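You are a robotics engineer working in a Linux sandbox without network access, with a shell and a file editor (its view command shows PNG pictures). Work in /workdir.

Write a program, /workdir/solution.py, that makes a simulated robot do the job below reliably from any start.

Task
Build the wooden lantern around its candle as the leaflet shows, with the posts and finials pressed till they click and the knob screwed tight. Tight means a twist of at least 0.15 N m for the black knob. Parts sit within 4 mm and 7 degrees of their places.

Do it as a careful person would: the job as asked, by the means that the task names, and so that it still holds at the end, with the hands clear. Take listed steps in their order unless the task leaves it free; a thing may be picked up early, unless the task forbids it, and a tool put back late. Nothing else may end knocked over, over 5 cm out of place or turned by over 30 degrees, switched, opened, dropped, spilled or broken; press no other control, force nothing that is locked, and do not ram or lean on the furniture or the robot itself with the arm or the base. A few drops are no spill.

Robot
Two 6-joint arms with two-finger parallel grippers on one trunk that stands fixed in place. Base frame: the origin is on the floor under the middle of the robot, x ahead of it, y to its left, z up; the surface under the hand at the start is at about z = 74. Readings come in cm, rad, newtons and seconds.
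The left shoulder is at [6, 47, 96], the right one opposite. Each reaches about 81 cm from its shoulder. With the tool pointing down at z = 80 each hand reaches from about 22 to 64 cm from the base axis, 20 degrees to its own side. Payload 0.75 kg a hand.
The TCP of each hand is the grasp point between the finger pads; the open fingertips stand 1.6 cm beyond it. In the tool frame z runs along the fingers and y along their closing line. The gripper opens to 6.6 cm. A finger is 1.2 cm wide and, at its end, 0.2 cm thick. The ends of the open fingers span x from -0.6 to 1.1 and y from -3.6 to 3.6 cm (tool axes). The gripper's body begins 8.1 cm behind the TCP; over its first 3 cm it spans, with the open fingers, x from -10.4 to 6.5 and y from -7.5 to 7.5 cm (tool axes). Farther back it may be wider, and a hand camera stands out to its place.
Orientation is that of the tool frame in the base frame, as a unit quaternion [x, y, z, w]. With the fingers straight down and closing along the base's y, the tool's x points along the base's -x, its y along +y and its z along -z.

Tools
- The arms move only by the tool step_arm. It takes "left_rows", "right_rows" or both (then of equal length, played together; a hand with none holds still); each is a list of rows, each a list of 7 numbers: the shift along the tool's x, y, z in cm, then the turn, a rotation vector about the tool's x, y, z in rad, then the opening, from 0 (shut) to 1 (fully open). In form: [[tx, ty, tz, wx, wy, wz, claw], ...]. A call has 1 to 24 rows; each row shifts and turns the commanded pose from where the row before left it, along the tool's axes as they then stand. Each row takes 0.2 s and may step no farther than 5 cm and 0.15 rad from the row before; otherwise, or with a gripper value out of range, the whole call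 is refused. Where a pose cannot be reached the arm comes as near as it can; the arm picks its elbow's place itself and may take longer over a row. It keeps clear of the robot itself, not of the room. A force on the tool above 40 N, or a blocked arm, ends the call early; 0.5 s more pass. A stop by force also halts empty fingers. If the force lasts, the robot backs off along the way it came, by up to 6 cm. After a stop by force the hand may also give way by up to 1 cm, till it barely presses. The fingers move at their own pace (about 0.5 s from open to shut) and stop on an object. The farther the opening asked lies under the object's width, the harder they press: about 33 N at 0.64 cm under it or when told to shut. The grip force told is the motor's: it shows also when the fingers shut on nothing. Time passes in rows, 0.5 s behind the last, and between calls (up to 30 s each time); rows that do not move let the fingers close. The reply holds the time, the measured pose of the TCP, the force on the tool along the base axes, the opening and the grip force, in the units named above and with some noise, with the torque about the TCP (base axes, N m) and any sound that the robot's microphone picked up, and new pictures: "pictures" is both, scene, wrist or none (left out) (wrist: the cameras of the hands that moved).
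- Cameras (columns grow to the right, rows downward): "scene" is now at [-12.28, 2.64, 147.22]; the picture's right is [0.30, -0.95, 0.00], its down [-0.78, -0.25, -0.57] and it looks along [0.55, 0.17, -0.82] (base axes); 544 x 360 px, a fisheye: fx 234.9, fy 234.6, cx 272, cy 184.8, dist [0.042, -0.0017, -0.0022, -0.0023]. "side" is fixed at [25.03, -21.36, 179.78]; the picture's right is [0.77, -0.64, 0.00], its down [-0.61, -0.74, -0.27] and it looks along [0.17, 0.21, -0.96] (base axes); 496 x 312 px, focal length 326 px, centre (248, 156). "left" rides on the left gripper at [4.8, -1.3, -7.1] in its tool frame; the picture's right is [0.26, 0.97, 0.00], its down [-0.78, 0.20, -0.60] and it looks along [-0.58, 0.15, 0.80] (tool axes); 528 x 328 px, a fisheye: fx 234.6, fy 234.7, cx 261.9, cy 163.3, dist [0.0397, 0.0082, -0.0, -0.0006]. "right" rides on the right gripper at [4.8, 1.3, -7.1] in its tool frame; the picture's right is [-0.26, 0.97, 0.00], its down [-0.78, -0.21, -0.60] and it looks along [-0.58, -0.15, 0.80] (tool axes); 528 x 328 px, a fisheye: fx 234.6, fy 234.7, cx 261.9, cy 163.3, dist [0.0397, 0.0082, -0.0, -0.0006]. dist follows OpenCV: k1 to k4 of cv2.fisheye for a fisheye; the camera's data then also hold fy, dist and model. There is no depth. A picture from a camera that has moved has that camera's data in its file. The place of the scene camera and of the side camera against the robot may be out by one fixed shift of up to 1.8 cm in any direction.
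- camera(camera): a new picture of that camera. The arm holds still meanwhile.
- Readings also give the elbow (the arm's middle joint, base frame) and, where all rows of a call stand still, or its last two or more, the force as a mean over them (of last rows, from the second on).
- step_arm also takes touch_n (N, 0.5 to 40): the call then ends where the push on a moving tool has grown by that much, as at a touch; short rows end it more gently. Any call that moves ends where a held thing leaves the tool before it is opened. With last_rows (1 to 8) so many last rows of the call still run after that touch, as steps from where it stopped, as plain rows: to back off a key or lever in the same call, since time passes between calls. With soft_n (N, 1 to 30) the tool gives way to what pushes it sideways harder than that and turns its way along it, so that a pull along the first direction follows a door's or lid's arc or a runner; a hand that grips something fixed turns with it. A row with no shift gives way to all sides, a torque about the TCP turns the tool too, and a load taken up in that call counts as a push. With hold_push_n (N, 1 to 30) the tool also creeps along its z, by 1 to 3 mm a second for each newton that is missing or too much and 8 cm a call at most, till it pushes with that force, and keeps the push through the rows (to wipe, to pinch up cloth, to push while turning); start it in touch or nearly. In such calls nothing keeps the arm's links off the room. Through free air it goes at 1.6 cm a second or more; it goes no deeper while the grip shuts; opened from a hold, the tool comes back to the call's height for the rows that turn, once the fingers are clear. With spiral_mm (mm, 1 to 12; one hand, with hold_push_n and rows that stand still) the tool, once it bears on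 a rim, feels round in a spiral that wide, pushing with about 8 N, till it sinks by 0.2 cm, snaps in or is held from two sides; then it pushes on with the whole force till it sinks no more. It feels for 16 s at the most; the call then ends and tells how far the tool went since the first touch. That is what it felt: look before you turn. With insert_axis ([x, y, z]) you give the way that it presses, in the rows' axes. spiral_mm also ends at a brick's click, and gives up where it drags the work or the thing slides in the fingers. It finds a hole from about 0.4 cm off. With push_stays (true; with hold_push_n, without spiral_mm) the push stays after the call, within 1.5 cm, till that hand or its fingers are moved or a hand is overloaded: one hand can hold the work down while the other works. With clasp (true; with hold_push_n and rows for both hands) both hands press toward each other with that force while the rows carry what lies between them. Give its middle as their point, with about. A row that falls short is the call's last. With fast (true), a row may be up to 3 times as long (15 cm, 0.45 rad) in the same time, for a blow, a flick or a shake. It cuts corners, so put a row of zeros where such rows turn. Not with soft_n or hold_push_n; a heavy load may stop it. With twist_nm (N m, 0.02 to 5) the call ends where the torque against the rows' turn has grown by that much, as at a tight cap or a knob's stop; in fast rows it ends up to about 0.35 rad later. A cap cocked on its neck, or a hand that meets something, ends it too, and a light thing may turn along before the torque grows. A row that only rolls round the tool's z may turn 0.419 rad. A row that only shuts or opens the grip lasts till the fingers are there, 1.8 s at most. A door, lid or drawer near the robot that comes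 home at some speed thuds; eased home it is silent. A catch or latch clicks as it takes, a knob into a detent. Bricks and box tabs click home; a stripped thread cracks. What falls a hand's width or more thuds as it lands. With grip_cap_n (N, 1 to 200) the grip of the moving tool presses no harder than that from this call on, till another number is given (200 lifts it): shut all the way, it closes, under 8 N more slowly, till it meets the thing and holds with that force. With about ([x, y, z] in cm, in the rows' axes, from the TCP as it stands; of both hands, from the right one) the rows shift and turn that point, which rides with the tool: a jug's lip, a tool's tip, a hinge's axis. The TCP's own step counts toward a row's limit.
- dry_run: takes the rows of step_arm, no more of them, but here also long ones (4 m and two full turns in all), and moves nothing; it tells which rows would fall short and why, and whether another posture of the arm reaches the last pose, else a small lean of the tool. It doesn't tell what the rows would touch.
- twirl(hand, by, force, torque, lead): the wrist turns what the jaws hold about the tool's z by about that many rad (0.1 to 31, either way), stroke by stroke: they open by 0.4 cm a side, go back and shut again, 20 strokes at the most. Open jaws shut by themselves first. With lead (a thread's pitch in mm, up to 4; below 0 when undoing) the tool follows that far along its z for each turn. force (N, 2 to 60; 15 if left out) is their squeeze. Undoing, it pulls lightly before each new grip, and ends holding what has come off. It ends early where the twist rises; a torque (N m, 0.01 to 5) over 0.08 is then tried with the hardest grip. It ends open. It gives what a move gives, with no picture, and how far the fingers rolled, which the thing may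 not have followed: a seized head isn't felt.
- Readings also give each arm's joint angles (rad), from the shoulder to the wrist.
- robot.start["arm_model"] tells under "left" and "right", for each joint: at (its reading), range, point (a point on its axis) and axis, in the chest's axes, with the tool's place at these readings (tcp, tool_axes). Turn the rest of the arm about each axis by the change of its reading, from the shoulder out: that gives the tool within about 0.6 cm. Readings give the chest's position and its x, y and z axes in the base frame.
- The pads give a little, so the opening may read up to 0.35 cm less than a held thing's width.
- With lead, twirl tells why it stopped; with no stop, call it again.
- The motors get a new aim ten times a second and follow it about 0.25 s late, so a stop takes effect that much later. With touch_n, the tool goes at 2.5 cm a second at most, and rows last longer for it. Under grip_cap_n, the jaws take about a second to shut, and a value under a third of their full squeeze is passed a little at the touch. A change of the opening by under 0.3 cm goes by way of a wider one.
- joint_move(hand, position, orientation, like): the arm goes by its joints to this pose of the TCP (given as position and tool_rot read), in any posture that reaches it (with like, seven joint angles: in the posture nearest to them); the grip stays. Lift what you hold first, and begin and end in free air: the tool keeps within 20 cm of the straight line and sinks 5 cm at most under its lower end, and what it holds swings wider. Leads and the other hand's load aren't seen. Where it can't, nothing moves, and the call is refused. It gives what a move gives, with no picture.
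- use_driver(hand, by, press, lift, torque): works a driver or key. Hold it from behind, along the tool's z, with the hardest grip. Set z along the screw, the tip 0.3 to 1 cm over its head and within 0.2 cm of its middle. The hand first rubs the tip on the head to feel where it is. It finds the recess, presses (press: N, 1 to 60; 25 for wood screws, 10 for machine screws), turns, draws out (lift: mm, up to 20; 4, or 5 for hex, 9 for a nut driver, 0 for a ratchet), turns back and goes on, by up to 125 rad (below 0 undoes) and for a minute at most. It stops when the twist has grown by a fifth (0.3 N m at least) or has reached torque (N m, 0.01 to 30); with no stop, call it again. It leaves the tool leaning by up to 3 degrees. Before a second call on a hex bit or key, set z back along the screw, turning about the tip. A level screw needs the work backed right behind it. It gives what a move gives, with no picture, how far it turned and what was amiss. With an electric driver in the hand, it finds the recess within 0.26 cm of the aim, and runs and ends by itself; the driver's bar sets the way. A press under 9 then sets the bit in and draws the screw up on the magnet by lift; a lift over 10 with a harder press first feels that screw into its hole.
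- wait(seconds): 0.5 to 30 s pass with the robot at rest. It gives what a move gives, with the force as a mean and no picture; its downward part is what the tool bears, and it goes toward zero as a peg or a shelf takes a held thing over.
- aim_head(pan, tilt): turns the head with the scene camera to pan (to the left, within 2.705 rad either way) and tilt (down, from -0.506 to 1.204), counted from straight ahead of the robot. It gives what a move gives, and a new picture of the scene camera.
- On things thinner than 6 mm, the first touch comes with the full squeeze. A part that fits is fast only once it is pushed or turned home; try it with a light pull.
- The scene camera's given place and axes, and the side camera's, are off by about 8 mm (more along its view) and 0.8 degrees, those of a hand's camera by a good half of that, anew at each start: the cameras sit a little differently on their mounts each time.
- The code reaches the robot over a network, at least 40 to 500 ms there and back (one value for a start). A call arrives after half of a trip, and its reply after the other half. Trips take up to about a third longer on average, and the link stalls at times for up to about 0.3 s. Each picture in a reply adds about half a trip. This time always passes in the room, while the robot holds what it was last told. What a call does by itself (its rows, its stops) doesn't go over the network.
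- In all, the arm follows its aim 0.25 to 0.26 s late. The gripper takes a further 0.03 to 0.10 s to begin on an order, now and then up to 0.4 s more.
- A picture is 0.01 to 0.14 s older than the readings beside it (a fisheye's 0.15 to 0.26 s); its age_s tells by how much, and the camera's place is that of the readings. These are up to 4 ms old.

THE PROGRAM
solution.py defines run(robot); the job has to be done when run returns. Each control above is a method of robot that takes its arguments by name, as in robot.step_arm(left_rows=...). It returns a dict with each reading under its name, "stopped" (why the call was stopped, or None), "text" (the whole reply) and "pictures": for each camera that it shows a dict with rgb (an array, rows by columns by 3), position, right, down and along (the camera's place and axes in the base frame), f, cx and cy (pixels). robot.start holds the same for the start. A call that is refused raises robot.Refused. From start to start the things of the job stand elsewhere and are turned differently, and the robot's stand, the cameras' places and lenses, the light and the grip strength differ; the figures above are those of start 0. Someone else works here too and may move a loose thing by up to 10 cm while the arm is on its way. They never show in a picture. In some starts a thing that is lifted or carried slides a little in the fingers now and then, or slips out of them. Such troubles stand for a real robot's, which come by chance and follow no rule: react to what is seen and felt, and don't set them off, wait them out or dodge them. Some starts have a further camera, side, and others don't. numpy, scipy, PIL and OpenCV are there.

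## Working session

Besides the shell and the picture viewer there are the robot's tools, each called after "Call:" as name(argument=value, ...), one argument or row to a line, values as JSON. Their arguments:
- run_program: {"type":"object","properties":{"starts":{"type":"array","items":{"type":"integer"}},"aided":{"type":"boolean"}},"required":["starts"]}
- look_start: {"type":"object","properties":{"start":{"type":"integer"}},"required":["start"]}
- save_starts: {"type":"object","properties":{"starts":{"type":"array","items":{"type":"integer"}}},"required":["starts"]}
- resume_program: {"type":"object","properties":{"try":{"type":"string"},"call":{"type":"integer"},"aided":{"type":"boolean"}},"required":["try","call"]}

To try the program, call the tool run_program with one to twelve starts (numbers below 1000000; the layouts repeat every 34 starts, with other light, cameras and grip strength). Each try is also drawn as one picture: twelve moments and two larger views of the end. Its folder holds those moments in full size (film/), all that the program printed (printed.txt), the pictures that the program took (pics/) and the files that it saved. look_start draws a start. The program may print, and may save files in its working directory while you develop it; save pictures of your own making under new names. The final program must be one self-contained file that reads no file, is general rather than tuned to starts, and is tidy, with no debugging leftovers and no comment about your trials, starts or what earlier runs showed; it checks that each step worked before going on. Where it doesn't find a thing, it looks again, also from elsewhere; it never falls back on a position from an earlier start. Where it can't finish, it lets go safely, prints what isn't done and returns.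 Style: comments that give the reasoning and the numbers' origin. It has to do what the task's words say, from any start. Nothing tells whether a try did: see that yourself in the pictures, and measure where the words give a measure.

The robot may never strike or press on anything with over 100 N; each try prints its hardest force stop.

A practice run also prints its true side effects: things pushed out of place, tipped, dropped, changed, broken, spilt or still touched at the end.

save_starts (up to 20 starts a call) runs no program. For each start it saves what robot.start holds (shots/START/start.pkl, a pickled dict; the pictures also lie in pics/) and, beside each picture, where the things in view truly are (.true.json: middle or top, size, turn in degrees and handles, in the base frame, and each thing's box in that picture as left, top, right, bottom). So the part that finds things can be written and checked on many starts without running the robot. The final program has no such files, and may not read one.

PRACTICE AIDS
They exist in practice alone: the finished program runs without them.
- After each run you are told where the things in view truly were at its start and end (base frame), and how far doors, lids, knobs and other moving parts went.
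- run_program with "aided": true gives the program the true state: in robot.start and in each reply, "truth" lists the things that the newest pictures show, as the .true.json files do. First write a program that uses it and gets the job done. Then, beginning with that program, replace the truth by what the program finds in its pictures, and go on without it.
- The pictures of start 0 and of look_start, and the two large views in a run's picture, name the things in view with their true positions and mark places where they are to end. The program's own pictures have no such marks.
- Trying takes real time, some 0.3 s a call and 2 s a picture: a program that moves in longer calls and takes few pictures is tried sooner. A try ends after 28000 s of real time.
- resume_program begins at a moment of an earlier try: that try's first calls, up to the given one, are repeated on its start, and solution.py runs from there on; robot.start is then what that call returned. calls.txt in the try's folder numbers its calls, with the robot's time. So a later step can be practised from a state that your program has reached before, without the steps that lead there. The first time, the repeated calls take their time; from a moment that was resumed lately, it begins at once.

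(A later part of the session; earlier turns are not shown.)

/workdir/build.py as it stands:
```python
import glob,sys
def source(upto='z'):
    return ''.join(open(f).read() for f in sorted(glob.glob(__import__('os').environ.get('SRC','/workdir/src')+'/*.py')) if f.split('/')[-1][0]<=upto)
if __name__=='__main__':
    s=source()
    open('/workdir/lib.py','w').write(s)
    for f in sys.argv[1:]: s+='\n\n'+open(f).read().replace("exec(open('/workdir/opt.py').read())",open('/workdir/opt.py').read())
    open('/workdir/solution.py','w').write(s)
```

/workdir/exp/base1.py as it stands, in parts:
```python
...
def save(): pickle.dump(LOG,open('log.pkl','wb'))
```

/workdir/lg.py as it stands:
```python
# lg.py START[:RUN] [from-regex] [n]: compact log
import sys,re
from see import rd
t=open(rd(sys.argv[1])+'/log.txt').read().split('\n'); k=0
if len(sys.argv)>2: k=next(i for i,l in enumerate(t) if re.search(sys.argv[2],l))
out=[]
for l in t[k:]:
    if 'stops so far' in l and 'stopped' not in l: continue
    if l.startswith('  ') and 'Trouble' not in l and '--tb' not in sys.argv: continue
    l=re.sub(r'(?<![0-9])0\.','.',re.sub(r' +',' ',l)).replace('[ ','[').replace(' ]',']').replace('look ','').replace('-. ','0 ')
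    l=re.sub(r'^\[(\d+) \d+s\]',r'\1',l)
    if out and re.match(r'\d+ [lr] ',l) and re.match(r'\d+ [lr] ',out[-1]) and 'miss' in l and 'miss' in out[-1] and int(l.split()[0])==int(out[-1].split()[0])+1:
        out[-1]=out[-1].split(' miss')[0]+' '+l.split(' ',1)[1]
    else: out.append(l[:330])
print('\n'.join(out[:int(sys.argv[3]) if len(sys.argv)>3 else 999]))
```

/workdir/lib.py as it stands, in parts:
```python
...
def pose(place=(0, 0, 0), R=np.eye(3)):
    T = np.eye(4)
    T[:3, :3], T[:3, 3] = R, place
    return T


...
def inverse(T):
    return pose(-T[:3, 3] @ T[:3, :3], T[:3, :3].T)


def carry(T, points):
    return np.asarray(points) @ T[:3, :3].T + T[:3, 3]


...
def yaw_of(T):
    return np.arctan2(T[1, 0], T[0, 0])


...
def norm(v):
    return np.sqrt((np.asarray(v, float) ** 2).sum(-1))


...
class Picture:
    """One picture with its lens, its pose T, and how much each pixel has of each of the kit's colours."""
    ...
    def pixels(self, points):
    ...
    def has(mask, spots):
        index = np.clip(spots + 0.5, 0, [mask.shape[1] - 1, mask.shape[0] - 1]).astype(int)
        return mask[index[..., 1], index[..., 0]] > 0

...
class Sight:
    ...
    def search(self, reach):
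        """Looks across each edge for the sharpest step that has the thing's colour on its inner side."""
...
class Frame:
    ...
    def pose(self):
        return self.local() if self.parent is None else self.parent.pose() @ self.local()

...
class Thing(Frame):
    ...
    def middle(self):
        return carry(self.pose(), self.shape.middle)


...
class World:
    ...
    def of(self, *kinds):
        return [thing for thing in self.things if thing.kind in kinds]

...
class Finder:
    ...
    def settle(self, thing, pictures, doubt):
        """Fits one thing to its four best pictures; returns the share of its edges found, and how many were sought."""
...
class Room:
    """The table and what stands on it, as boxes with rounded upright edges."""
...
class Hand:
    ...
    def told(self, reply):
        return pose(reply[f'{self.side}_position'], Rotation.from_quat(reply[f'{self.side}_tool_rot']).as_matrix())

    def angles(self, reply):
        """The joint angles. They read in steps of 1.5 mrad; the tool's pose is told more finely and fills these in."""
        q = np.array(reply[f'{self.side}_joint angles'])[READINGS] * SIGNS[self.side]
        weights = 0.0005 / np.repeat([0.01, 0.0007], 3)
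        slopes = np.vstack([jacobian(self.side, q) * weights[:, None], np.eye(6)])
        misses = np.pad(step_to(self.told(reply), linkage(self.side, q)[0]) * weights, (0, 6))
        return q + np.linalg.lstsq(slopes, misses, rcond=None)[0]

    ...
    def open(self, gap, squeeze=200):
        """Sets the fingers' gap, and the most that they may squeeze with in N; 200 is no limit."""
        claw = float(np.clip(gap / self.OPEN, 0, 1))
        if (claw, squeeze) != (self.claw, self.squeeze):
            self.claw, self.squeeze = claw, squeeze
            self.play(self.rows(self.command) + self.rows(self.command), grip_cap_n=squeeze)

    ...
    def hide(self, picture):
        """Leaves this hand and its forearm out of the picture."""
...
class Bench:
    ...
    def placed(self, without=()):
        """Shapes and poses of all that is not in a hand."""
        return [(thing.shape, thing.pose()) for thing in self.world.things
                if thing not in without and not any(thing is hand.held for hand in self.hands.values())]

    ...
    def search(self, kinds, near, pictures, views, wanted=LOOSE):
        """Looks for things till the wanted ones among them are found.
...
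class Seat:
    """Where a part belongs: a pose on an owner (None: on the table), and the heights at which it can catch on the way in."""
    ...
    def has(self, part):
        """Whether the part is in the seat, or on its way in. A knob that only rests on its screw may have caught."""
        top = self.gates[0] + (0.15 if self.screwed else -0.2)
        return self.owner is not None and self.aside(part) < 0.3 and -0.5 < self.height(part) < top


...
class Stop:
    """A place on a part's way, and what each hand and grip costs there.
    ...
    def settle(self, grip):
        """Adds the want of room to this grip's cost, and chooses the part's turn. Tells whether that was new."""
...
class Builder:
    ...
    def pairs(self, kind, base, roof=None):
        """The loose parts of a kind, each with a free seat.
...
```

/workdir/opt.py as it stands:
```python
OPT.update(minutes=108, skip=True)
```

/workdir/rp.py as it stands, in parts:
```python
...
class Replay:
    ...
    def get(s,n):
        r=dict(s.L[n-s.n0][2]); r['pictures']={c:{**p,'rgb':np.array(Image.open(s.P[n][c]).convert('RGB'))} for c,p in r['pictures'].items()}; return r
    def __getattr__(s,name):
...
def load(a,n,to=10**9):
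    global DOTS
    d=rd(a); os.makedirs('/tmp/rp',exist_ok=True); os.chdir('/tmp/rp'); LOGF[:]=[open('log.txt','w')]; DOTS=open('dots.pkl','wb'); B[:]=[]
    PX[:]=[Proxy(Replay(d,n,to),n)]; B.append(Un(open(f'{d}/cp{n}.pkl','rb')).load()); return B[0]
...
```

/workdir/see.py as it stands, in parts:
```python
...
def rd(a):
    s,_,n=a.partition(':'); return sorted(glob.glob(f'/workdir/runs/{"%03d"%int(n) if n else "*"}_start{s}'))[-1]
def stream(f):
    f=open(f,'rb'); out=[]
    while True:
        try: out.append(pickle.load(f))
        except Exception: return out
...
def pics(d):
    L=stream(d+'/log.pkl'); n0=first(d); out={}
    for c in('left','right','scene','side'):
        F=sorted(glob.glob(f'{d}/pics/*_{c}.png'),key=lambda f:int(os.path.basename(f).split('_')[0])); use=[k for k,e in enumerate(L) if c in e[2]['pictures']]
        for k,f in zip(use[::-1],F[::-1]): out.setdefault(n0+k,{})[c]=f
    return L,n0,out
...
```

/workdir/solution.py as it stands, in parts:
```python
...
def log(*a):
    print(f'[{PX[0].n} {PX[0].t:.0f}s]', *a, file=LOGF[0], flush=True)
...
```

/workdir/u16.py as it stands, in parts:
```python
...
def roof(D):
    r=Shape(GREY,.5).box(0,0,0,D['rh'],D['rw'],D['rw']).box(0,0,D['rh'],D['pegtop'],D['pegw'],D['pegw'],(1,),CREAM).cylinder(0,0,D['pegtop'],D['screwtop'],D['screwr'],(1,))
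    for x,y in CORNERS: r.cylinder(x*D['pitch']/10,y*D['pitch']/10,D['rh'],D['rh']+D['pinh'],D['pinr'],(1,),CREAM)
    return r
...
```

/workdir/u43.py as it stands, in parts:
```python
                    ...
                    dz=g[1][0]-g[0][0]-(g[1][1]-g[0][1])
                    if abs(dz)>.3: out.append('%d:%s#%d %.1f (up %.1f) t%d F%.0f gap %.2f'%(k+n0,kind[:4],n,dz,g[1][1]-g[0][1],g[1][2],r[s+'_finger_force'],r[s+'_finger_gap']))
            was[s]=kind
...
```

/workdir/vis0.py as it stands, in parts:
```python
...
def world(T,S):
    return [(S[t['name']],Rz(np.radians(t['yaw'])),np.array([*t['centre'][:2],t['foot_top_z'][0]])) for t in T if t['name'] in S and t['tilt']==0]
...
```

View /workdir/v/a.png

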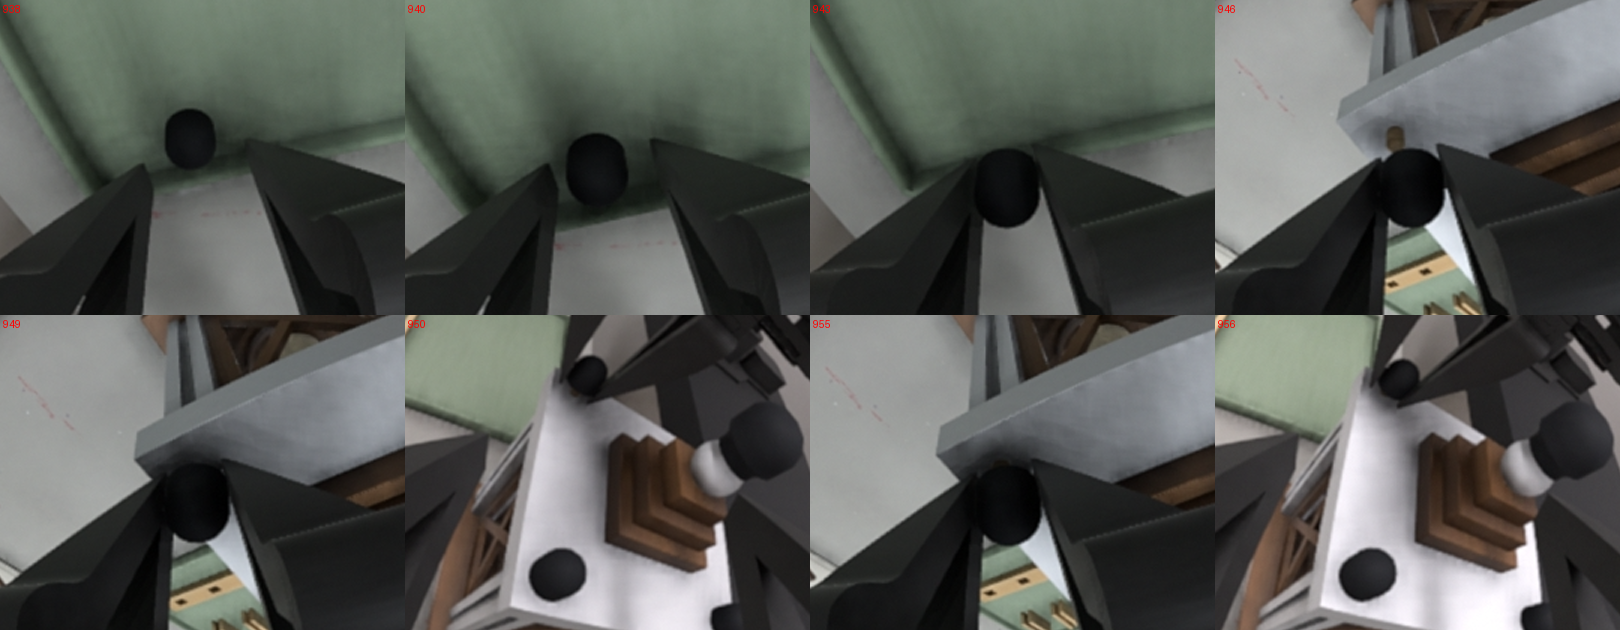

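```bash
cd /workdir; cat > u62.py <<'E'
# per grasp: in-hand offset at the lift look and at the last look; gap
import sys,re,glob,collections
R=collections.defaultdict(list)
for d in sorted(glob.glob(f'runs/{sys.argv[1]}_start*')):
    cur=None
    for l in open(d+'/log.txt'):
        m=re.match(r'\[(\d+) (\d+)s\] (.*)',l)
        if not m: continue
        n,t=int(m[1]),m[3].strip(); w=t.split()
        if w[0]=='plan':
            cur=dict(s=d[-2:],n=n,kind=w[1],tilt=w[w.index('tilt')+1],ins=[],gap=None,off=None); R[w[1]].append(cur)
        elif cur and w[0]=='shut' and cur['gap'] is None: cur['gap']=w[1]
        elif cur and w[0]=='look' and ' in ' in t: cur['ins'].append(re.search(r' in ([-0-9,]+)',t)[1])
        elif cur and w[0]=='look' and ' off ' in t and cur['gap'] is None: cur['off']=t.split('off')[1].split(']')[0].split()[-1]
for k in sys.argv[2:]:
    print(k); print(' | '.join('%s:%d t%s %s>%s'%(c['s'],c['n'],c['tilt'],c['ins'][0],c['ins'][-1]) for c in R[k] if c['ins'] and (len(sys.argv)==3 or max(abs(int(v)) for i in (0,-1) for v in c['ins'][i].split(',')[:2])>25)).replace('0.','.'))
E
python u62.py 023 finial; python u62.py 023 dish candle post panel roof large medium small bead knob
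```

```text
finial
80:107 t.5 4,0,4>8,-6,15 | 80:938 t-.2 -4,-7,1>-4,-5,2 | 80:970 t-.5 6,-2,1>13,-15,14 | 80:1001 t.4 -10,-8,4>-10,-13,-20 | 80:1046 t.4 3,-2,4>4,-4,2 | 80:1062 t.2 -5,-3,2>-2,-6,10 | 80:1101 t.1 2,-1,2>3,-3,1 | 81:878 t-.5 0,1,1>-2,3,2 | 81:908 t-.2 2,-6,8>4,-8,58 | 81:941 t-.1 -1,-7,7>-1,-6,37 | 81:967 t-.1 -1,-4,3>-3,1,18 | 82:72 t-.2 0,-3,2>2,-9,-5 | 82:986 t-.2 -2,-6,5>-2,-1,53 | 82:1023 t.4 -1,-3,3>-1,-5,-2 | 82:1050 t-.2 7,-28,19>2,-19,27 | 82:1074 t-.3 6,-2,7>11,-13,-2 | 83:56 t-.3 -1,-5,0>4,-15,0 | 83:77 t.0 2,-1,3>5,-5,12 | 83:931 t-.2 9,-35,58>7,-31,74 | 83:968 t.2 2,-4,4>2,-5,5 | 83:983 t.4 -9,-7,3>-5,-14,-12 | 83:1014 t.1 12,-32,54>12,-29,67 | 83:1043 t-.1 -1,-4,5>1,-5,21 | 84:804 t.3 -2,-1,1>0,-1,33 | 84:840 t-.6 6,-64,4>7,-68,4 | 84:866 t-.4 0,-5,-1>-5,1,-11 | 84:895 t.2 -4,-9,5>7,-26,30 | 84:934 t.2 3,-2,4>3,-5,1 | 85:850 t.6 -4,-3,2>-2,-5,9 | 85:873 t-.6 2,-7,-2>-2,-3,-22 | 85:904 t.4 -4,-6,3>-1,-13,-4 | 85:930 t.2 -9,-82,18>-11,-82,176 | 85:1140 t.3 -3,-5,4>0,-8,33 | 85:1172 t.0 9,-24,47>10,-47,100 | 85:1213 t.1 -5,-4,0>-5,-4,0 | 86:772 t.8 -6,-5,6>-2,-12,10 | 86:808 t.0 -6,-6,1>-6,-6,1 | 86:823 t-.5 26,-35,22>23,-33,16 | 86:855 t.0 -3,-5,2>-3,-5,2 | 86:872 t.2 2,-1,2>5,-6,-5 | 86:900 t.1 3,-5,6>12,-19,30 | 87:35 t.4 12,1,4>23,-3,20 | 87:906 t.4 -13,-5,0>-10,-22,11 | 87:934 t-.2 1,-3,1>3,-9,-5 | 87:960 t-.2 1,-4,1>-1,-3,-18 | 87:991 t-.3 -1,-6,3>-2,-5,6 | 88:834 t-.5 5,0,0>6,-2,2 | 88:862 t-.2 0,-2,0>4,-12,-4 | 88:887 t.1 -6,-7,3>-5,-6,34 | 88:912 t.2 -1,-4,3>3,-14,28 | 89:824 t.8 -9,-1,3>-17,14,-11 | 89:854 t-.5 -2,-2,0>-2,-1,10 | 89:878 t.2 0,-4,4>1,-2,34 | 89:902 t.0 -2,-6,7>2,-9,44 | 90:830 t.6 -2,-2,5>2,-13,9 | 90:857 t-.6 1,-4,-1>3,-12,-8 | 90:904 t.4 0,0,0>-2,-91,87 | 90:1195 t.4 -4,-4,1>-4,-2,1 | 91:87 t.0 0,-4,5>2,-8,16 | 91:835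 t-.1 2,-2,4>2,1,25 | 91:865 t-.6 22,-50,5>28,-65,-12 | 91:1020 t-.6 2,-2,0>-2,2,-4 | 91:1047 t.3 -6,-6,2>-2,-11,21 | 91:1074 t.2 -5,-6,2>-2,-11,7
dish
88:148 t.2 2,-4,-3>23,39,70
candle

post
81:178 t.3 3,-2,0>39,-15,57 | 82:241 t.3 10,-3,5>80,-49,128 | 82:301 t.1 7,-3,4>31,18,34 | 82:379 t.3 17,-5,19>37,-14,36 | 83:207 t.4 6,4,-103>-38,-13,-140 | 83:241 t.2 40,-7,-4>65,-14,37 | 83:312 t.5 0,-6,-1>1,-31,2 | 86:137 t.2 3,-3,-2>27,-25,34 | 87:261 t.3 -3,-2,-6>33,-28,50 | 87:318 t.3 21,-10,6>27,17,-8 | 88:238 t.4 8,-6,7>31,-37,49 | 89:193 t.0 -5,-3,-9>-6,-26,-6 | 89:228 t.0 -120,3,-114>-81,-9,-160 | 90:305 t.2 11,-4,8>31,-12,31
panel
80:399 t.3 30,-9,23>-3,36,16 | 80:503 t.0 -8,2,-3>-32,-12,-1 | 83:431 t.3 29,-8,22>47,-25,1 | 84:362 t.0 -8,1,-6>-71,-8,-13 | 85:464 t.2 5,-3,6>43,-33,3 | 86:412 t.0 -7,-1,-5>-28,5,3 | 87:464 t.4 30,-8,21>81,37,16 | 88:479 t.5 7,-3,3>7,-32,13 | 90:465 t.0 -13,1,-9>-33,22,-2
roof
82:596 t.2 0,-3,6>8,46,4
large
82:657 t.3 0,-2,-1>3,50,-90 | 89:534 t-.3 0,0,-2>-6,40,-5
medium
80:667 t.1 5,30,12>4,31,9 | 83:590 t-.3 0,-3,-3>-10,28,-59 | 90:590 t-.1 -3,2,13>31,-4,5
small

bead
82:810 t-.1 3,-2,-10>30,-43,-6 | 85:667 t-.5 44,11,-4>45,14,15
knob
80:800 t.0 -2,-8,-1>-17,-70,-12 | 82:50 t-.3 -37,-30,-165>-37,-35,-181 | 89:697 t.0 6,-34,15>12,-75,65
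```

```bash
cd /workdir; cat > u63.py <<'E'
import sys,re,glob,collections,numpy as np
from see import *
rows=[]
for d in sorted(sum((glob.glob(f'runs/{r}_start*') for r in sys.argv[1].split(',')),[])):
    cur=None; L=stream(d+'/log.pkl')
    for l in open(d+'/log.txt'):
        m=re.match(r'\[(\d+) (\d+)s\] (.*)',l)
        if not m: continue
        n,t=int(m[1]),m[3].strip(); w=t.split()
        if w[0]=='plan': cur=dict(s=d[-2:],n=n,kind=w[1],side=w[w.index('cost')-1],tilt=w[w.index('tilt')+1],z=float(re.search(r'\[(.*?)\]',t)[1].split()[2]),gap=None,off=None)
        elif cur and w[0]=='shut' and cur['gap'] is None: cur['gap']=w[1]; cur['k']=n
        elif cur and w[0]=='look' and ' in ' in t and cur['gap']:
            if cur['kind']==sys.argv[2] and cur['z']<80:
                k=cur['k']; r=L[k][2]; j=k-1
                while L[j][0]=='camera': j-=1
                s=cur['side']; dp=np.subtract(r[s+'_position'],L[j][2][s+'_position'])
                i=[int(v) for v in re.search(r' in ([-0-9,]+)',t)[1].split(',')]
                rows.append((i[1],'%s:%d %s t%s z%.1f off %s gap %s F %.0f in %s dz %.2f'%(cur['s'],k,s[0],cur['tilt'],cur['z'],cur['off'],cur['gap'],r[s+'_finger_force'],i,dp[2])))
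            cur=None
        elif cur and w[0]=='look' and ' off ' in t and cur['gap'] is None: cur['off']=' '.join(t.split('off')[1].split(']')[0].split())
rows.sort(); print(len(rows)); print('\n'.join(r[1].replace('0.','.') for r in rows[:14]+rows[14::3]))
E
python u63.py 023,022 finial; python see.py 90 895 897 904 909 911 914 --raw --crop=130,20,400,230 --sc=1.5 --cols=3; python lg.py 90 '^\[888 ' 24
```

```text
73
85:941 r t.2 z74.5 off [-.04 .12 .07 gap 1.63 F 22 in [-9, -82, 18] dz -.08
84:854 r t-.6 z74.0 off [-.16 .02 -.81 gap 1.64 F 28 in [6, -64, 4] dz -.32
91:875 r t-.6 z74.5 off [-.08 -.05 -. gap 1.64 F 34 in [22, -50, 5] dz -.09
77:49 l t.0 z74.0 off [.04 .05 .11 gap 1.66 F 26 in [-4, -38, 15] dz -.08
83:943 l t-.2 z74.5 off [.02 .04 . gap 1.65 F 27 in [9, -35, 58] dz -.11
86:834 r t-.5 z74.0 off [-.12 -.07 .1 gap 1.66 F 28 in [26, -35, 22] dz -.01
83:1024 r t.1 z74.5 off [-.08 .06 -.08 gap 1.69 F 27 in [12, -32, 54] dz -.17
82:1060 r t-.2 z74.5 off [-.04 -.04 .06 gap 1.68 F 22 in [7, -28, 19] dz -.11
85:1183 r t.0 z74.0 off [ .06 .14 -. gap 1.7 F 22 in [9, -24, 47] dz -.02
84:906 r t.2 z74.0 off [ .04 -.04 .06 gap 1.66 F 28 in [-4, -9, 5] dz -.04
80:1012 r t.4 z74.5 off [.06 .04 .06 gap 1.66 F 33 in [-10, -8, 4] dz -.11
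80:951 l t-.2 z74.0 off [-.03 .04 -.07 gap 1.67 F 33 in [-4, -7, 1] dz .06
81:953 r t-.1 z74.0 off [-.06 -.01 -.02 gap 1.7 F 33 in [-1, -7, 7] dz -.09
83:993 r t.4 z74.0 off [ .01 .07 -.04 gap 1.65 F 27 in [-9, -7, 3] dz -.14
85:884 l t-.6 z74.0 off [-.03 .02 .03 gap 1.68 F 22 in [2, -7, -2] dz -.03
75:66 l t-.2 z74.0 off [-.15 .03 .07 gap 1.66 F 23 in [-4, -6, 8] dz .00
85:913 r t.4 z74.5 off [ .04 -.03 -.05 gap 1.67 F 22 in [-4, -6, 3] dz -.01
91:1060 r t.3 z74.5 off [.04 .08 .03 gap 1.7 F 32 in [-6, -6, 2] dz .04
76:65 l t.0 z74.0 off [ .06 -.08 .03 gap 1.66 F 26 in [2, -5, 8] dz -.01
83:65 l t-.3 z74.0 off [-.07 .1 .09 gap 1.69 F 27 in [-1, -5, 0] dz -.03
86:784 r t.8 z74.0 off [.02 . .04 gap 1.64 F 28 in [-6, -5, 6] dz -.02
70:52 l t.1 z74.0 off [-.07 -.09 .04 gap 1.67 F 33 in [-5, -4, 1] dz .26
87:976 r t-.2 z74.0 off [-.07 .11 -.37 gap 1.69 F 33 in [1, -4, 1] dz -.03
90:1210 r t.4 z74.0 off [ .01 -.01 .02 gap 1.7 F 32 in [-4, -4, 1] dz .03
77:1016 l t-.4 z74.0 off [ .08 -.08 .11 gap 1.64 F 27 in [4, -3, 3] dz .05
82:1036 r t.4 z74.0 off [ .11 -.02 .05 gap 1.67 F 22 in [-1, -3, 3] dz .03
87:945 r t-.2 z74.0 off [-.04 -.02 .03 gap 1.65 F 33 in [1, -3, 1] dz .00
79:54 l t.1 z74.0 off [ .11 -.07 .07 gap 1.69 F 26 in [1, -2, 3] dz .01
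88:872 r t-.2 z74.0 off [-.09 .11 -.08 gap 1.71 F 32 in [0, -2, 0] dz -.03
91:1029 r t-.6 z74.5 off [ .04 -. .01 gap 1.64 F 33 in [2, -2, 0] dz .01
84:822 l t.3 z74.0 off [.11 .01 .07 gap 1.68 F 28 in [-2, -1, 1] dz -.02
78:50 l t-.4 z74.0 off [-.06 .07 .04 gap 1.65 F 33 in [2, 0, 0] dz .01
90:912 r t.4 z74.0 off [ .02 .08 -. gap 1.92 F 32 in [0, 0, 0] dz -.02
78:1048 r t.3 z74.5 off [-.04 .03 .26 gap 1.69 F 33 in [-33, 24, -3] dz -.10
888 ===== finial cpu 310 min 54
888 plan finial right cost 2.1 tilt .4 open 3.1 lean .00 [34.37 -37.26 74.02] -> [40.53 3.74 90.61] q [.47 2.15 .4 .81 -2.54] [.69 1.04 .01 1. -.07]
892 r .80 fini .64/19 off [.12 -.12 -11.12]
895 r .68 fini .61/31 off [.11 -.04 -2.41]
897 r .67 fini .69/37 off [-.06 -.14 .05]
898 shut 1.98 200
898 X new Missing('the finial is not where it was') < step add carry_out transfer begin take
902 ===== finial cpu 316 min 55
904 r .90 
904 found 1 of 1 [('fin', 34.2, -37.3)]
904 plan finial right cost 2.2 tilt .4 open 3.1 lean .00 [34.23 -37.34 74.] -> [40.52 3.77 90.61] q [.47 2.15 .4 .81 -2.54] [.69 1.04 .01 1. -.07]
906 r .77 fini .58/19 off [.11 .03 -10.97]
909 r .67 fini .65/31 off [.04 -.28 -2.37]
911 r .69 fini .70/36 off [.02 .08 -.]
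912 shut 1.92 200
914 trace finial .41 -59,-1,-31,0,-11,0
914 r .59 fini .05/17 in 0,0,0
917 trace finial .48 -70,0,-27,0,-116,0
917 r .78 fini .05/17 l .75 fini .00/11 miss -5,1,180/-9,6,0 in 0,0,0
919 hover 0 miss -3,-11,81/-3,8,0 aim 0,0
920 trace finial .46 -31,0,-37,0,-104,0
920 r .80 fini .17/17 miss -3,-11,81/-3,9,0 in 0,0,0
921 trace finial .45 9,0,-65,0,-113,0
921 l .74 fini .13/12 miss -3,-11,81/-3,9,0 in 0,0,0
```

```bash
cd /workdir; python see.py 90 892 895 897 911 914 920 --raw --crop=130,20,400,230 --sc=1.7 --cols=3; grep -n "found" runs/023_start90/log.txt | head -5 | cut -c1-260; grep "plan" runs/023_start90/log.txt | head -8 | cut -c1-130
```

```text
17:[39 94s] found 11 of 12 [('roo', 38.5, -6.6), ('can', 71.3, -19.9), ('dis', 56.2, -2.0), ('med', 35.0, 2.1), ('kno', 65.2, 19.4), ('fin', 63.6, 11.3), ('sma', 50.0, -30.0), ('fin', 51.8, -36.5), ('fin', 28.9, -26.2), ('fin', 34.3, -37.3), ('bea', 57.5, 39.6
19:[42 118s] found 0 of 1 []
21:[45 128s] found 0 of 1 []
23:[49 145s] found 0 of 1 []
25:[52 158s] found 0 of 1 []
[56 174s] plan medium block left cost 8.0 tilt 0.1 open 5.9 lean 0.00 [35.11  2.15 74.01] -> [32.5  22.96 74.  ] q [ 0.86  1.26 -0
[79 228s] plan knob left cost 5.2 tilt 0.5 open 4.3 lean 0.00 [65.27 19.53 73.99] -> [53.5  22.96 74.  ] q [ 1.04  0.96 -0.09  0.6
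[102 267s] plan base left cost 0.1 tilt 0.1 open 2.1 lean 0.00 [49.29 11.11 73.98] -> [35.  9. 74.] q [ 0.92  1.06 -0.02  1.07  0.
[117 299s] plan dish right cost 4.0 tilt 0.6 open 6.6 lean 0.00 [56.18 -2.04 73.99] -> [35.24  8.92 75.99] q [ 1.08  0.93  0.38  0
[165 372s] plan candle right cost 2.9 tilt 0.7 open 5.8 lean 0.00 [ 71.23 -19.88  74.03] -> [35.2   8.81 76.75] q [ 1.07  0.82  0.
[195 428s] plan post left cost 0.1 tilt 0.2 open 3.4 lean 0.00 [45.52 34.5  74.54] -> [40.35  4.   74.9 ] q [ 0.35  1.93  0.09  0.
[231 493s] plan post left cost 0.0 tilt 0.0 open 3.4 lean 0.00 [50.7  34.63 74.54] -> [30.32  3.82 74.93] q [ 0.58  1.52 -0.02  1.
[270 573s] plan post left cost 0.0 tilt 0.0 open 3.4 lean 0.00 [55.95 34.71 74.53] -> [40.15 13.95 74.89] q [ 0.74  1.22 -0.03  1.
```

View /workdir/v/a.png

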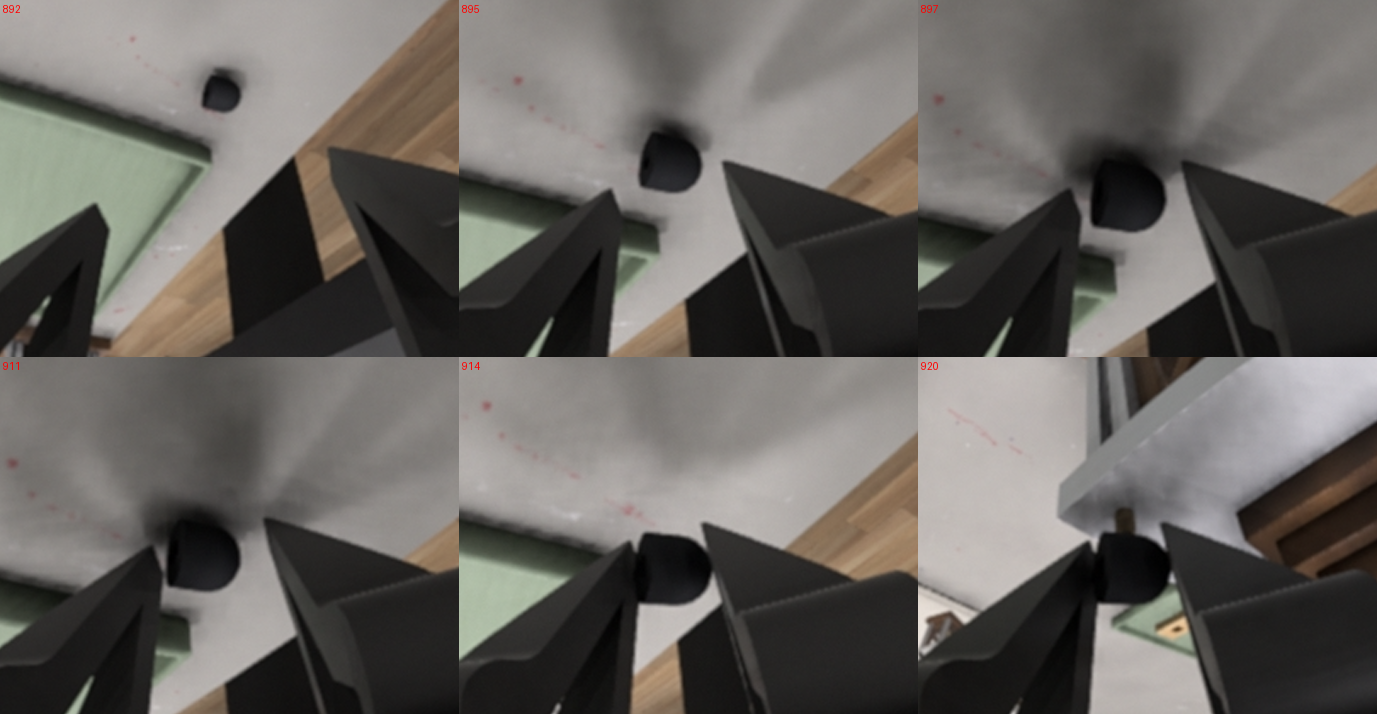

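```bash
cd /workdir; export OMP_NUM_THREADS=1; ls shots | wc -l; python - <<'E'
import json,glob,collections
for n in sorted(int(x.split('/')[-1]) for x in glob.glob('shots/*')):
    seen={}
    for f in glob.glob(f'shots/{n}/pics/*.true.json'):
        t=json.load(open(f)); t=t if isinstance(t,list) else t.get('things',t)
        for x in t: seen[(x['name'],tuple(x['centre']))]=x
    odd=[(k[0],k[1],x['tilt']) for k,x in seen.items() if x.get('tilt',0)>3 and 'roof plate' not in k[0]]
    print(n,sum('finial' in k[0] for k in seen),sum('knob' in k[0] for k in seen),odd,end=' | ')
E
cat > u64.py <<'E'
# crops of the finials (as found) from the nearest survey picture
from rp import *
import re
def crops(a):
    d=rd(a); cps=sorted(int(f.split('cp')[-1][:-4]) for f in glob.glob(d+'/cp*.pkl')); n=cps[1]; b=load(a,n); L,n0,P=pics(d); out=[]
    for t in b.world.of('finial','knob','bead'):
        best=None
        for k in range(1,n+1):
            if L[k][0]!='camera': continue
            c,p=next(iter(L[k][2]['pictures'].items())); dist=norm(np.array(p['position'])-t.middle())
            h=b.bench.hands[c]; q=h.angles([l for l in L[:k] if l[0]!='camera'][-1][2]); q0=h.wrist.q; h.wrist.q=q
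            data={**p,'rgb':np.array(Image.open(P[k][c]).convert('RGB'))}; pic=Picture(data,h.camera); h.hide(pic); h.wrist.q=q0
            u=pic.pixels(t.middle())
            if pic.has(pic.free,u) and 30<u[0]<498 and 30<u[1]<298 and (best is None or dist<best[0]): best=dist,data['rgb'][int(u[1])-24:int(u[1])+24,int(u[0])-24:int(u[0])+24]
        out.append(cv2.resize(best[1],None,fx=2.5,fy=2.5,interpolation=cv2.INTER_CUBIC) if best else np.zeros((120,120,3),np.uint8))
    im=np.hstack(out+[np.zeros((120,120,3),np.uint8)]*(6-len(out))); cv2.putText(im,a,(2,14),0,.5,(255,0,0),1); return im
ims=[crops(a) for a in sys.argv[1:]]; ims+=[ims[0]*0]*(len(ims)%2)
Image.fromarray(np.vstack([np.hstack(ims[i:i+2]) for i in range(0,len(ims),2)])).save('/workdir/v/a.png')
E
python u64.py 80 81 82 83 84 85 86 87 88 89 90 91
```

```text
34
0 0 0 [] | 1 0 0 [] | 2 0 0 [] | 3 1 1 [] | 4 0 0 [] | 5 0 0 [] | 6 0 0 [] | 7 0 0 [] | 8 0 0 [] | 9 0 0 [] | 10 0 0 [] | 11 0 0 [] | 12 0 0 [] | 13 0 0 [] | 14 0 0 [] | 15 0 0 [] | 16 0 0 [] | 17 0 0 [] | 18 0 0 [] | 19 0 0 [] | 20 0 0 [] | 21 0 0 [] | 22 0 1 [] | 23 0 0 [] | 24 0 1 [] | 25 0 0 [] | 26 0 0 [] | 27 0 0 [] | 28 0 0 [] | 29 0 0 [] | 30 0 0 [] | 31 0 0 [] | 32 0 0 [] | 33 0 0 [] | 
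```

View /workdir/v/a.png

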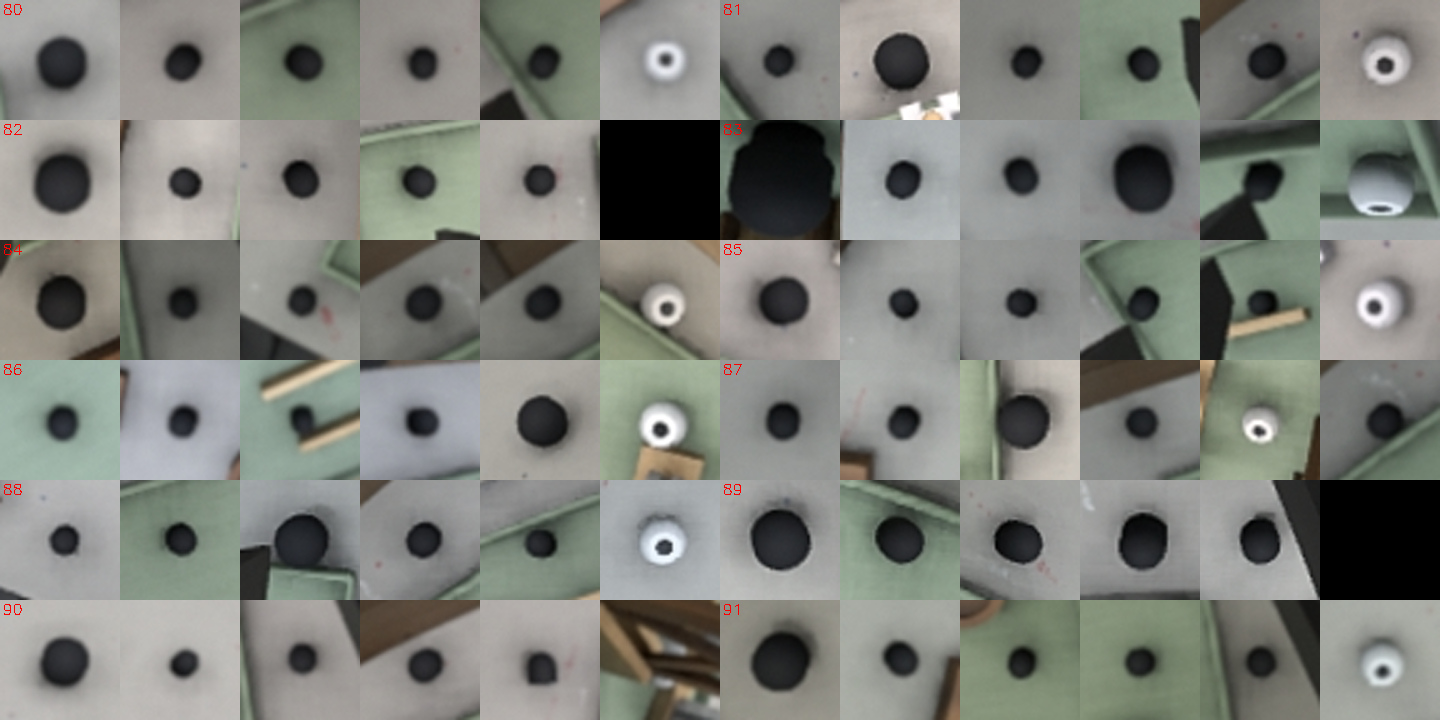

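```bash
cd /workdir; export OMP_NUM_THREADS=1; cat > u65.py <<'E'
from rp import *
for a,n in (('84',581),('86',572)):
    b=load(a,n); roof=[p for p in b.fitted if p.kind=='roof'][0]
    part,seat=b.pairs('small block',b.bench.base,roof)[0]
    room=Room(b.bench.placed([part])); H=b.planner.hands
    print(a,part.pose()[:3,3],yaw_of(part.pose()),[(p.kind,carry(inverse(roof.pose()),p.pose()[:3,3])) for p in b.fitted[-2:]])
    for nm,st in (('now',Stop(Seat(part.kind,None,part.pose(),[1.3]),H,room)),('end',Stop(seat,H,room))):
        for g in range(len(st.costs)): st.settle(g)
        print(nm,st.costs.round(1))
    tr=sorted(b.world.of('tray'),key=lambda t:t.pose()[1,3])[0]; print(carry(inverse(tr.pose()),part.pose()[:3,3]))
E
python u65.py; python u64.py 68 69 70 71 72 73 74 75 76 77 78 79 ; cp v/a.png v/b.png; ls -d runs/*_start5[89] runs/*_start6[0-7]
```

```text
84 [ 46.51 -34.03  74.54] 0.15059152127778758 [('large block', array([-0.06, -0.02,  1.33])), ('medium block', array([0.07, 0.08, 2.89]))]
now [inf inf inf inf inf inf inf inf inf inf inf inf inf inf inf inf 0.9 0.8 0.6 0.6 0.6 0.6 0.6 0.6 0.6 0.6 0.6 0.7 0.8 0.8 0.9 0.9]
end [inf inf inf inf inf inf inf inf inf inf inf inf inf inf inf inf inf inf inf inf inf inf inf inf inf inf inf inf inf inf inf inf]
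[-2.56 -9.82  0.53]
86 [ 51.02 -21.58  74.52] 0.13232020629600236 [('large block', array([-0.03,  0.  ,  1.33])), ('medium block', array([0.04, 0.05, 3.02]))]
now [inf inf inf inf inf inf inf inf inf inf inf inf inf inf inf inf 2.9 2.8 2.6 2.1 1.5 1.2 1.3 1.5 1.3 1.3 1.4 1.9 2.5 2.7 2.8 inf]
end [inf inf inf inf inf inf inf inf inf inf inf inf inf inf inf inf inf inf inf inf inf inf inf inf inf inf inf inf inf inf inf inf]
[ 6.12 11.38  0.52]
runs/020_start58
runs/020_start59
runs/020_start60
runs/020_start61
runs/020_start62
runs/020_start63
runs/020_start64
runs/020_start65
runs/020_start66
runs/020_start67
runs/021_start60
runs/021_start63
runs/021_start64
runs/021_start65
runs/021_start66
runs/021_start67
```

View /workdir/v/b.png

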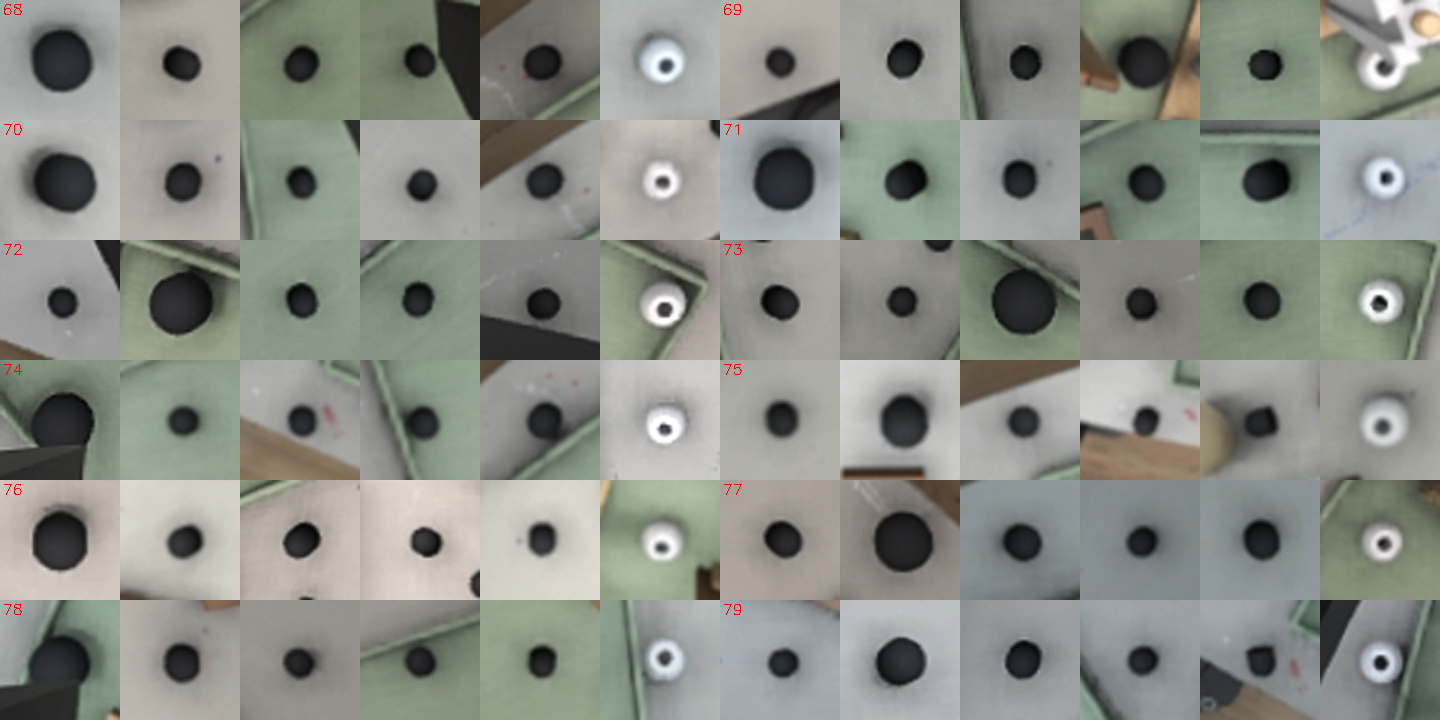

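```bash
cd /workdir; export OMP_NUM_THREADS=1; python u64.py 58 59 60:020 61 62 63:020 64:020 65:020 66:020 67:020 2>&1 | tail -3; cp v/a.png v/b.png; python lg.py 86 '^\[5[3-9][0-9] .*===== medium' 20;  python lg.py 84 '===== medium' 20; grep "left .* block" runs/023_start*/log.txt | sed 's/runs.023_start//; s/log.txt:\[[0-9 s]*\] left//; s/ block miss//' | grep , | tr '\n' '|'
```

```text
532 ===== medium block cpu 143 min 27
532 plan medium block right cost 1.4 tilt -.3 open 5.9 lean .00 [47.28 -12.34 73.99] -> [30.01 3.93 91.76] q [.86 1.29 .35 .93 1.71] [.59 1.16 .16 1.17 2.5]
535 r .84 medi .88/68 off [-.13 .07 -11.02]
538 r .87 medi .85/68 off [-.02 .05 -2.26]
540 r .80 medi .81/68 off [-.04 .06 -.06]
541 shut 4.42 200
543 r .82 medi .79/52 in -3,0,8
546 r .85 medi .71/52 miss -13,20,618/-35,-2,4 in -1,3,-26
547 trace medium block .95 -1,0,-7,0,17,0
547 l .89 medi .79/33 miss -12,15,629/-9,-5,6 in -3,-9,-1
548 hover 0 miss 8,0,545/4,-4,-4 aim -2,-1
549 trace medium block .72 -8,-1,14,0,44,2
549 r .89 medi .83/68 miss 5,0,523/50,-2,-9 in -9,11,46
550 trace medium block .78 3,0,-15,0,-52,0
550 l .89 medi .83/32 miss 6,1,546/9,-5,-9 in -2,-11,5
551 sink .66 up .11 miss -10,0,484/4,-2,-3
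552 r .83 medi .63/52 miss -9,12,485/62,-4,0 in 8,-11,64
553 trace medium block .91 -7,0,-2,0,-43,0
553 l .89 medi .88/34 miss -8,0,481/-12,-4,2 in -5,-10,-11
554 sink .70 up .13 miss -9,-1,414/-11,-3,1
528 ===== medium block cpu 125 min 25
528 plan medium block right cost 1.7 tilt -.5 open 5.9 lean .00 [40.78 -31.65 74.52] -> [36.04 6.25 91.79] q [.76 1.53 .12 1.33 .29] [.64 1.12 .25 .98 2.51]
532 r .80 medi .98/82 off [-.02 -.14 -11.19]
535 r .84 medi .96/68 off [-.06 .08 -2.21]
537 r .76 medi .88/68 off [-.04 -.06 -.05]
538 shut 4.4 200
540 r .77 medi .78/51 in -3,-2,8
543 r .89 medi .75/51 l .87 medi .73/47 miss -1,-4,614/-1,0,-3 in -5,1,9
545 hover 0 miss -10,5,530/0,-1,6 aim -1,1
546 r .92 medi .73/51 l .88 medi .64/46 miss -8,5,531/2,-2,5 in -5,0,11
548 hover 1 miss -4,6,537/2,0,-4 aim -1,1
549 r .92 medi .75/51 l .89 medi .72/45 miss -3,5,538/3,-1,-4 in -4,-1,12
551 sink .56 up -.09 miss 1,0,464/1,2,-7
552 sink .70 up .03 miss 2,2,406/2,0,-8
553 sink 1.00 up -.03 miss -3,5,299/-1,2,0
554 sink .55 up .05 miss 0,3,253/-1,3,1
555 r .89 medi .71/51 l .89 medi .82/42 miss 4,2,253/-1,3,1 in -4,-2,10
557 hover 0 miss 7,-4,256/-2,-4,-5 aim -1,1
558 r .89 medi .76/49 l .89 medi .82/42 miss 8,-4,254/1,-5,-5 in -4,-1,12
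560 hover 1 miss 6,-5,223/-2,4,-2 aim -1,1
80/ large 9,9,-1/-2,-2,1|80/ large -3,3,0/-1,-3,1|80/ medium -6,8,46/3,1,-10|80/ small -3,7,-6/-5,-1,-3|81/ small 5,14,0/-1,0,0|81/ large 4,-2,-6/0,-1,6|81/ medium 6,1,-5/-5,-2,-1|81/ small -1,0,-3/-2,-1,5|82/ medium -29,15,-1/0,1,3|82/ medium -1,8,-1/1,0,1|82/ large -4,-2,-4/-1,-1,3|82/ medium 4,-2,0/-5,-2,-3|82/ small 1,1,-2/-3,0,4|83/ large 4,5,0/0,0,-5|83/ large 4,3,-4/-3,-1,3|83/ medium -5,-2,7/0,-3,-1|83/ small 2,-1,-5/-2,0,4|84/ large 2,-5,-5/-1,2,8|84/ medium -8,7,26/-1,3,12|85/ large -3,4,1/-2,-3,5|85/ medium 4,-1,1/-5,-1,4|85/ small 1,2,-3/0,0,45|86/ large 1,0,-8/-2,-2,-7|86/ medium -4,-5,40/0,0,-6|87/ medium 13,24,-1/0,0,-1|87/ large 1,5,0/1,-2,5|87/ medium -2,-4,6/-1,0,2|87/ small 2,3,-3/-1,-1,-1|88/ medium -4,17,1/-1,1,-9|88/ large 5,1,0/-1,1,0|88/ medium 5,3,-3/-2,1,22|88/ small 1,-1,-3/-1,-1,-9|89/ large -3,2,-7/2,0,-1|89/ medium 3,-1,-5/3,0,-3|89/ small 1,0,-28/2,-3,5|90/ medium 6,-14,1/0,0,6|90/ large 3,2,0/2,-2,3|90/ medium -1,-6,-5/0,-7,-1|90/ small 0,0,2/2,1,17|91/ large 3,6,-4/-2,1,4|91/ medium 0,-2,-1/0,-1,0|91/ small -3,8,-23/-2,-2,1|
```

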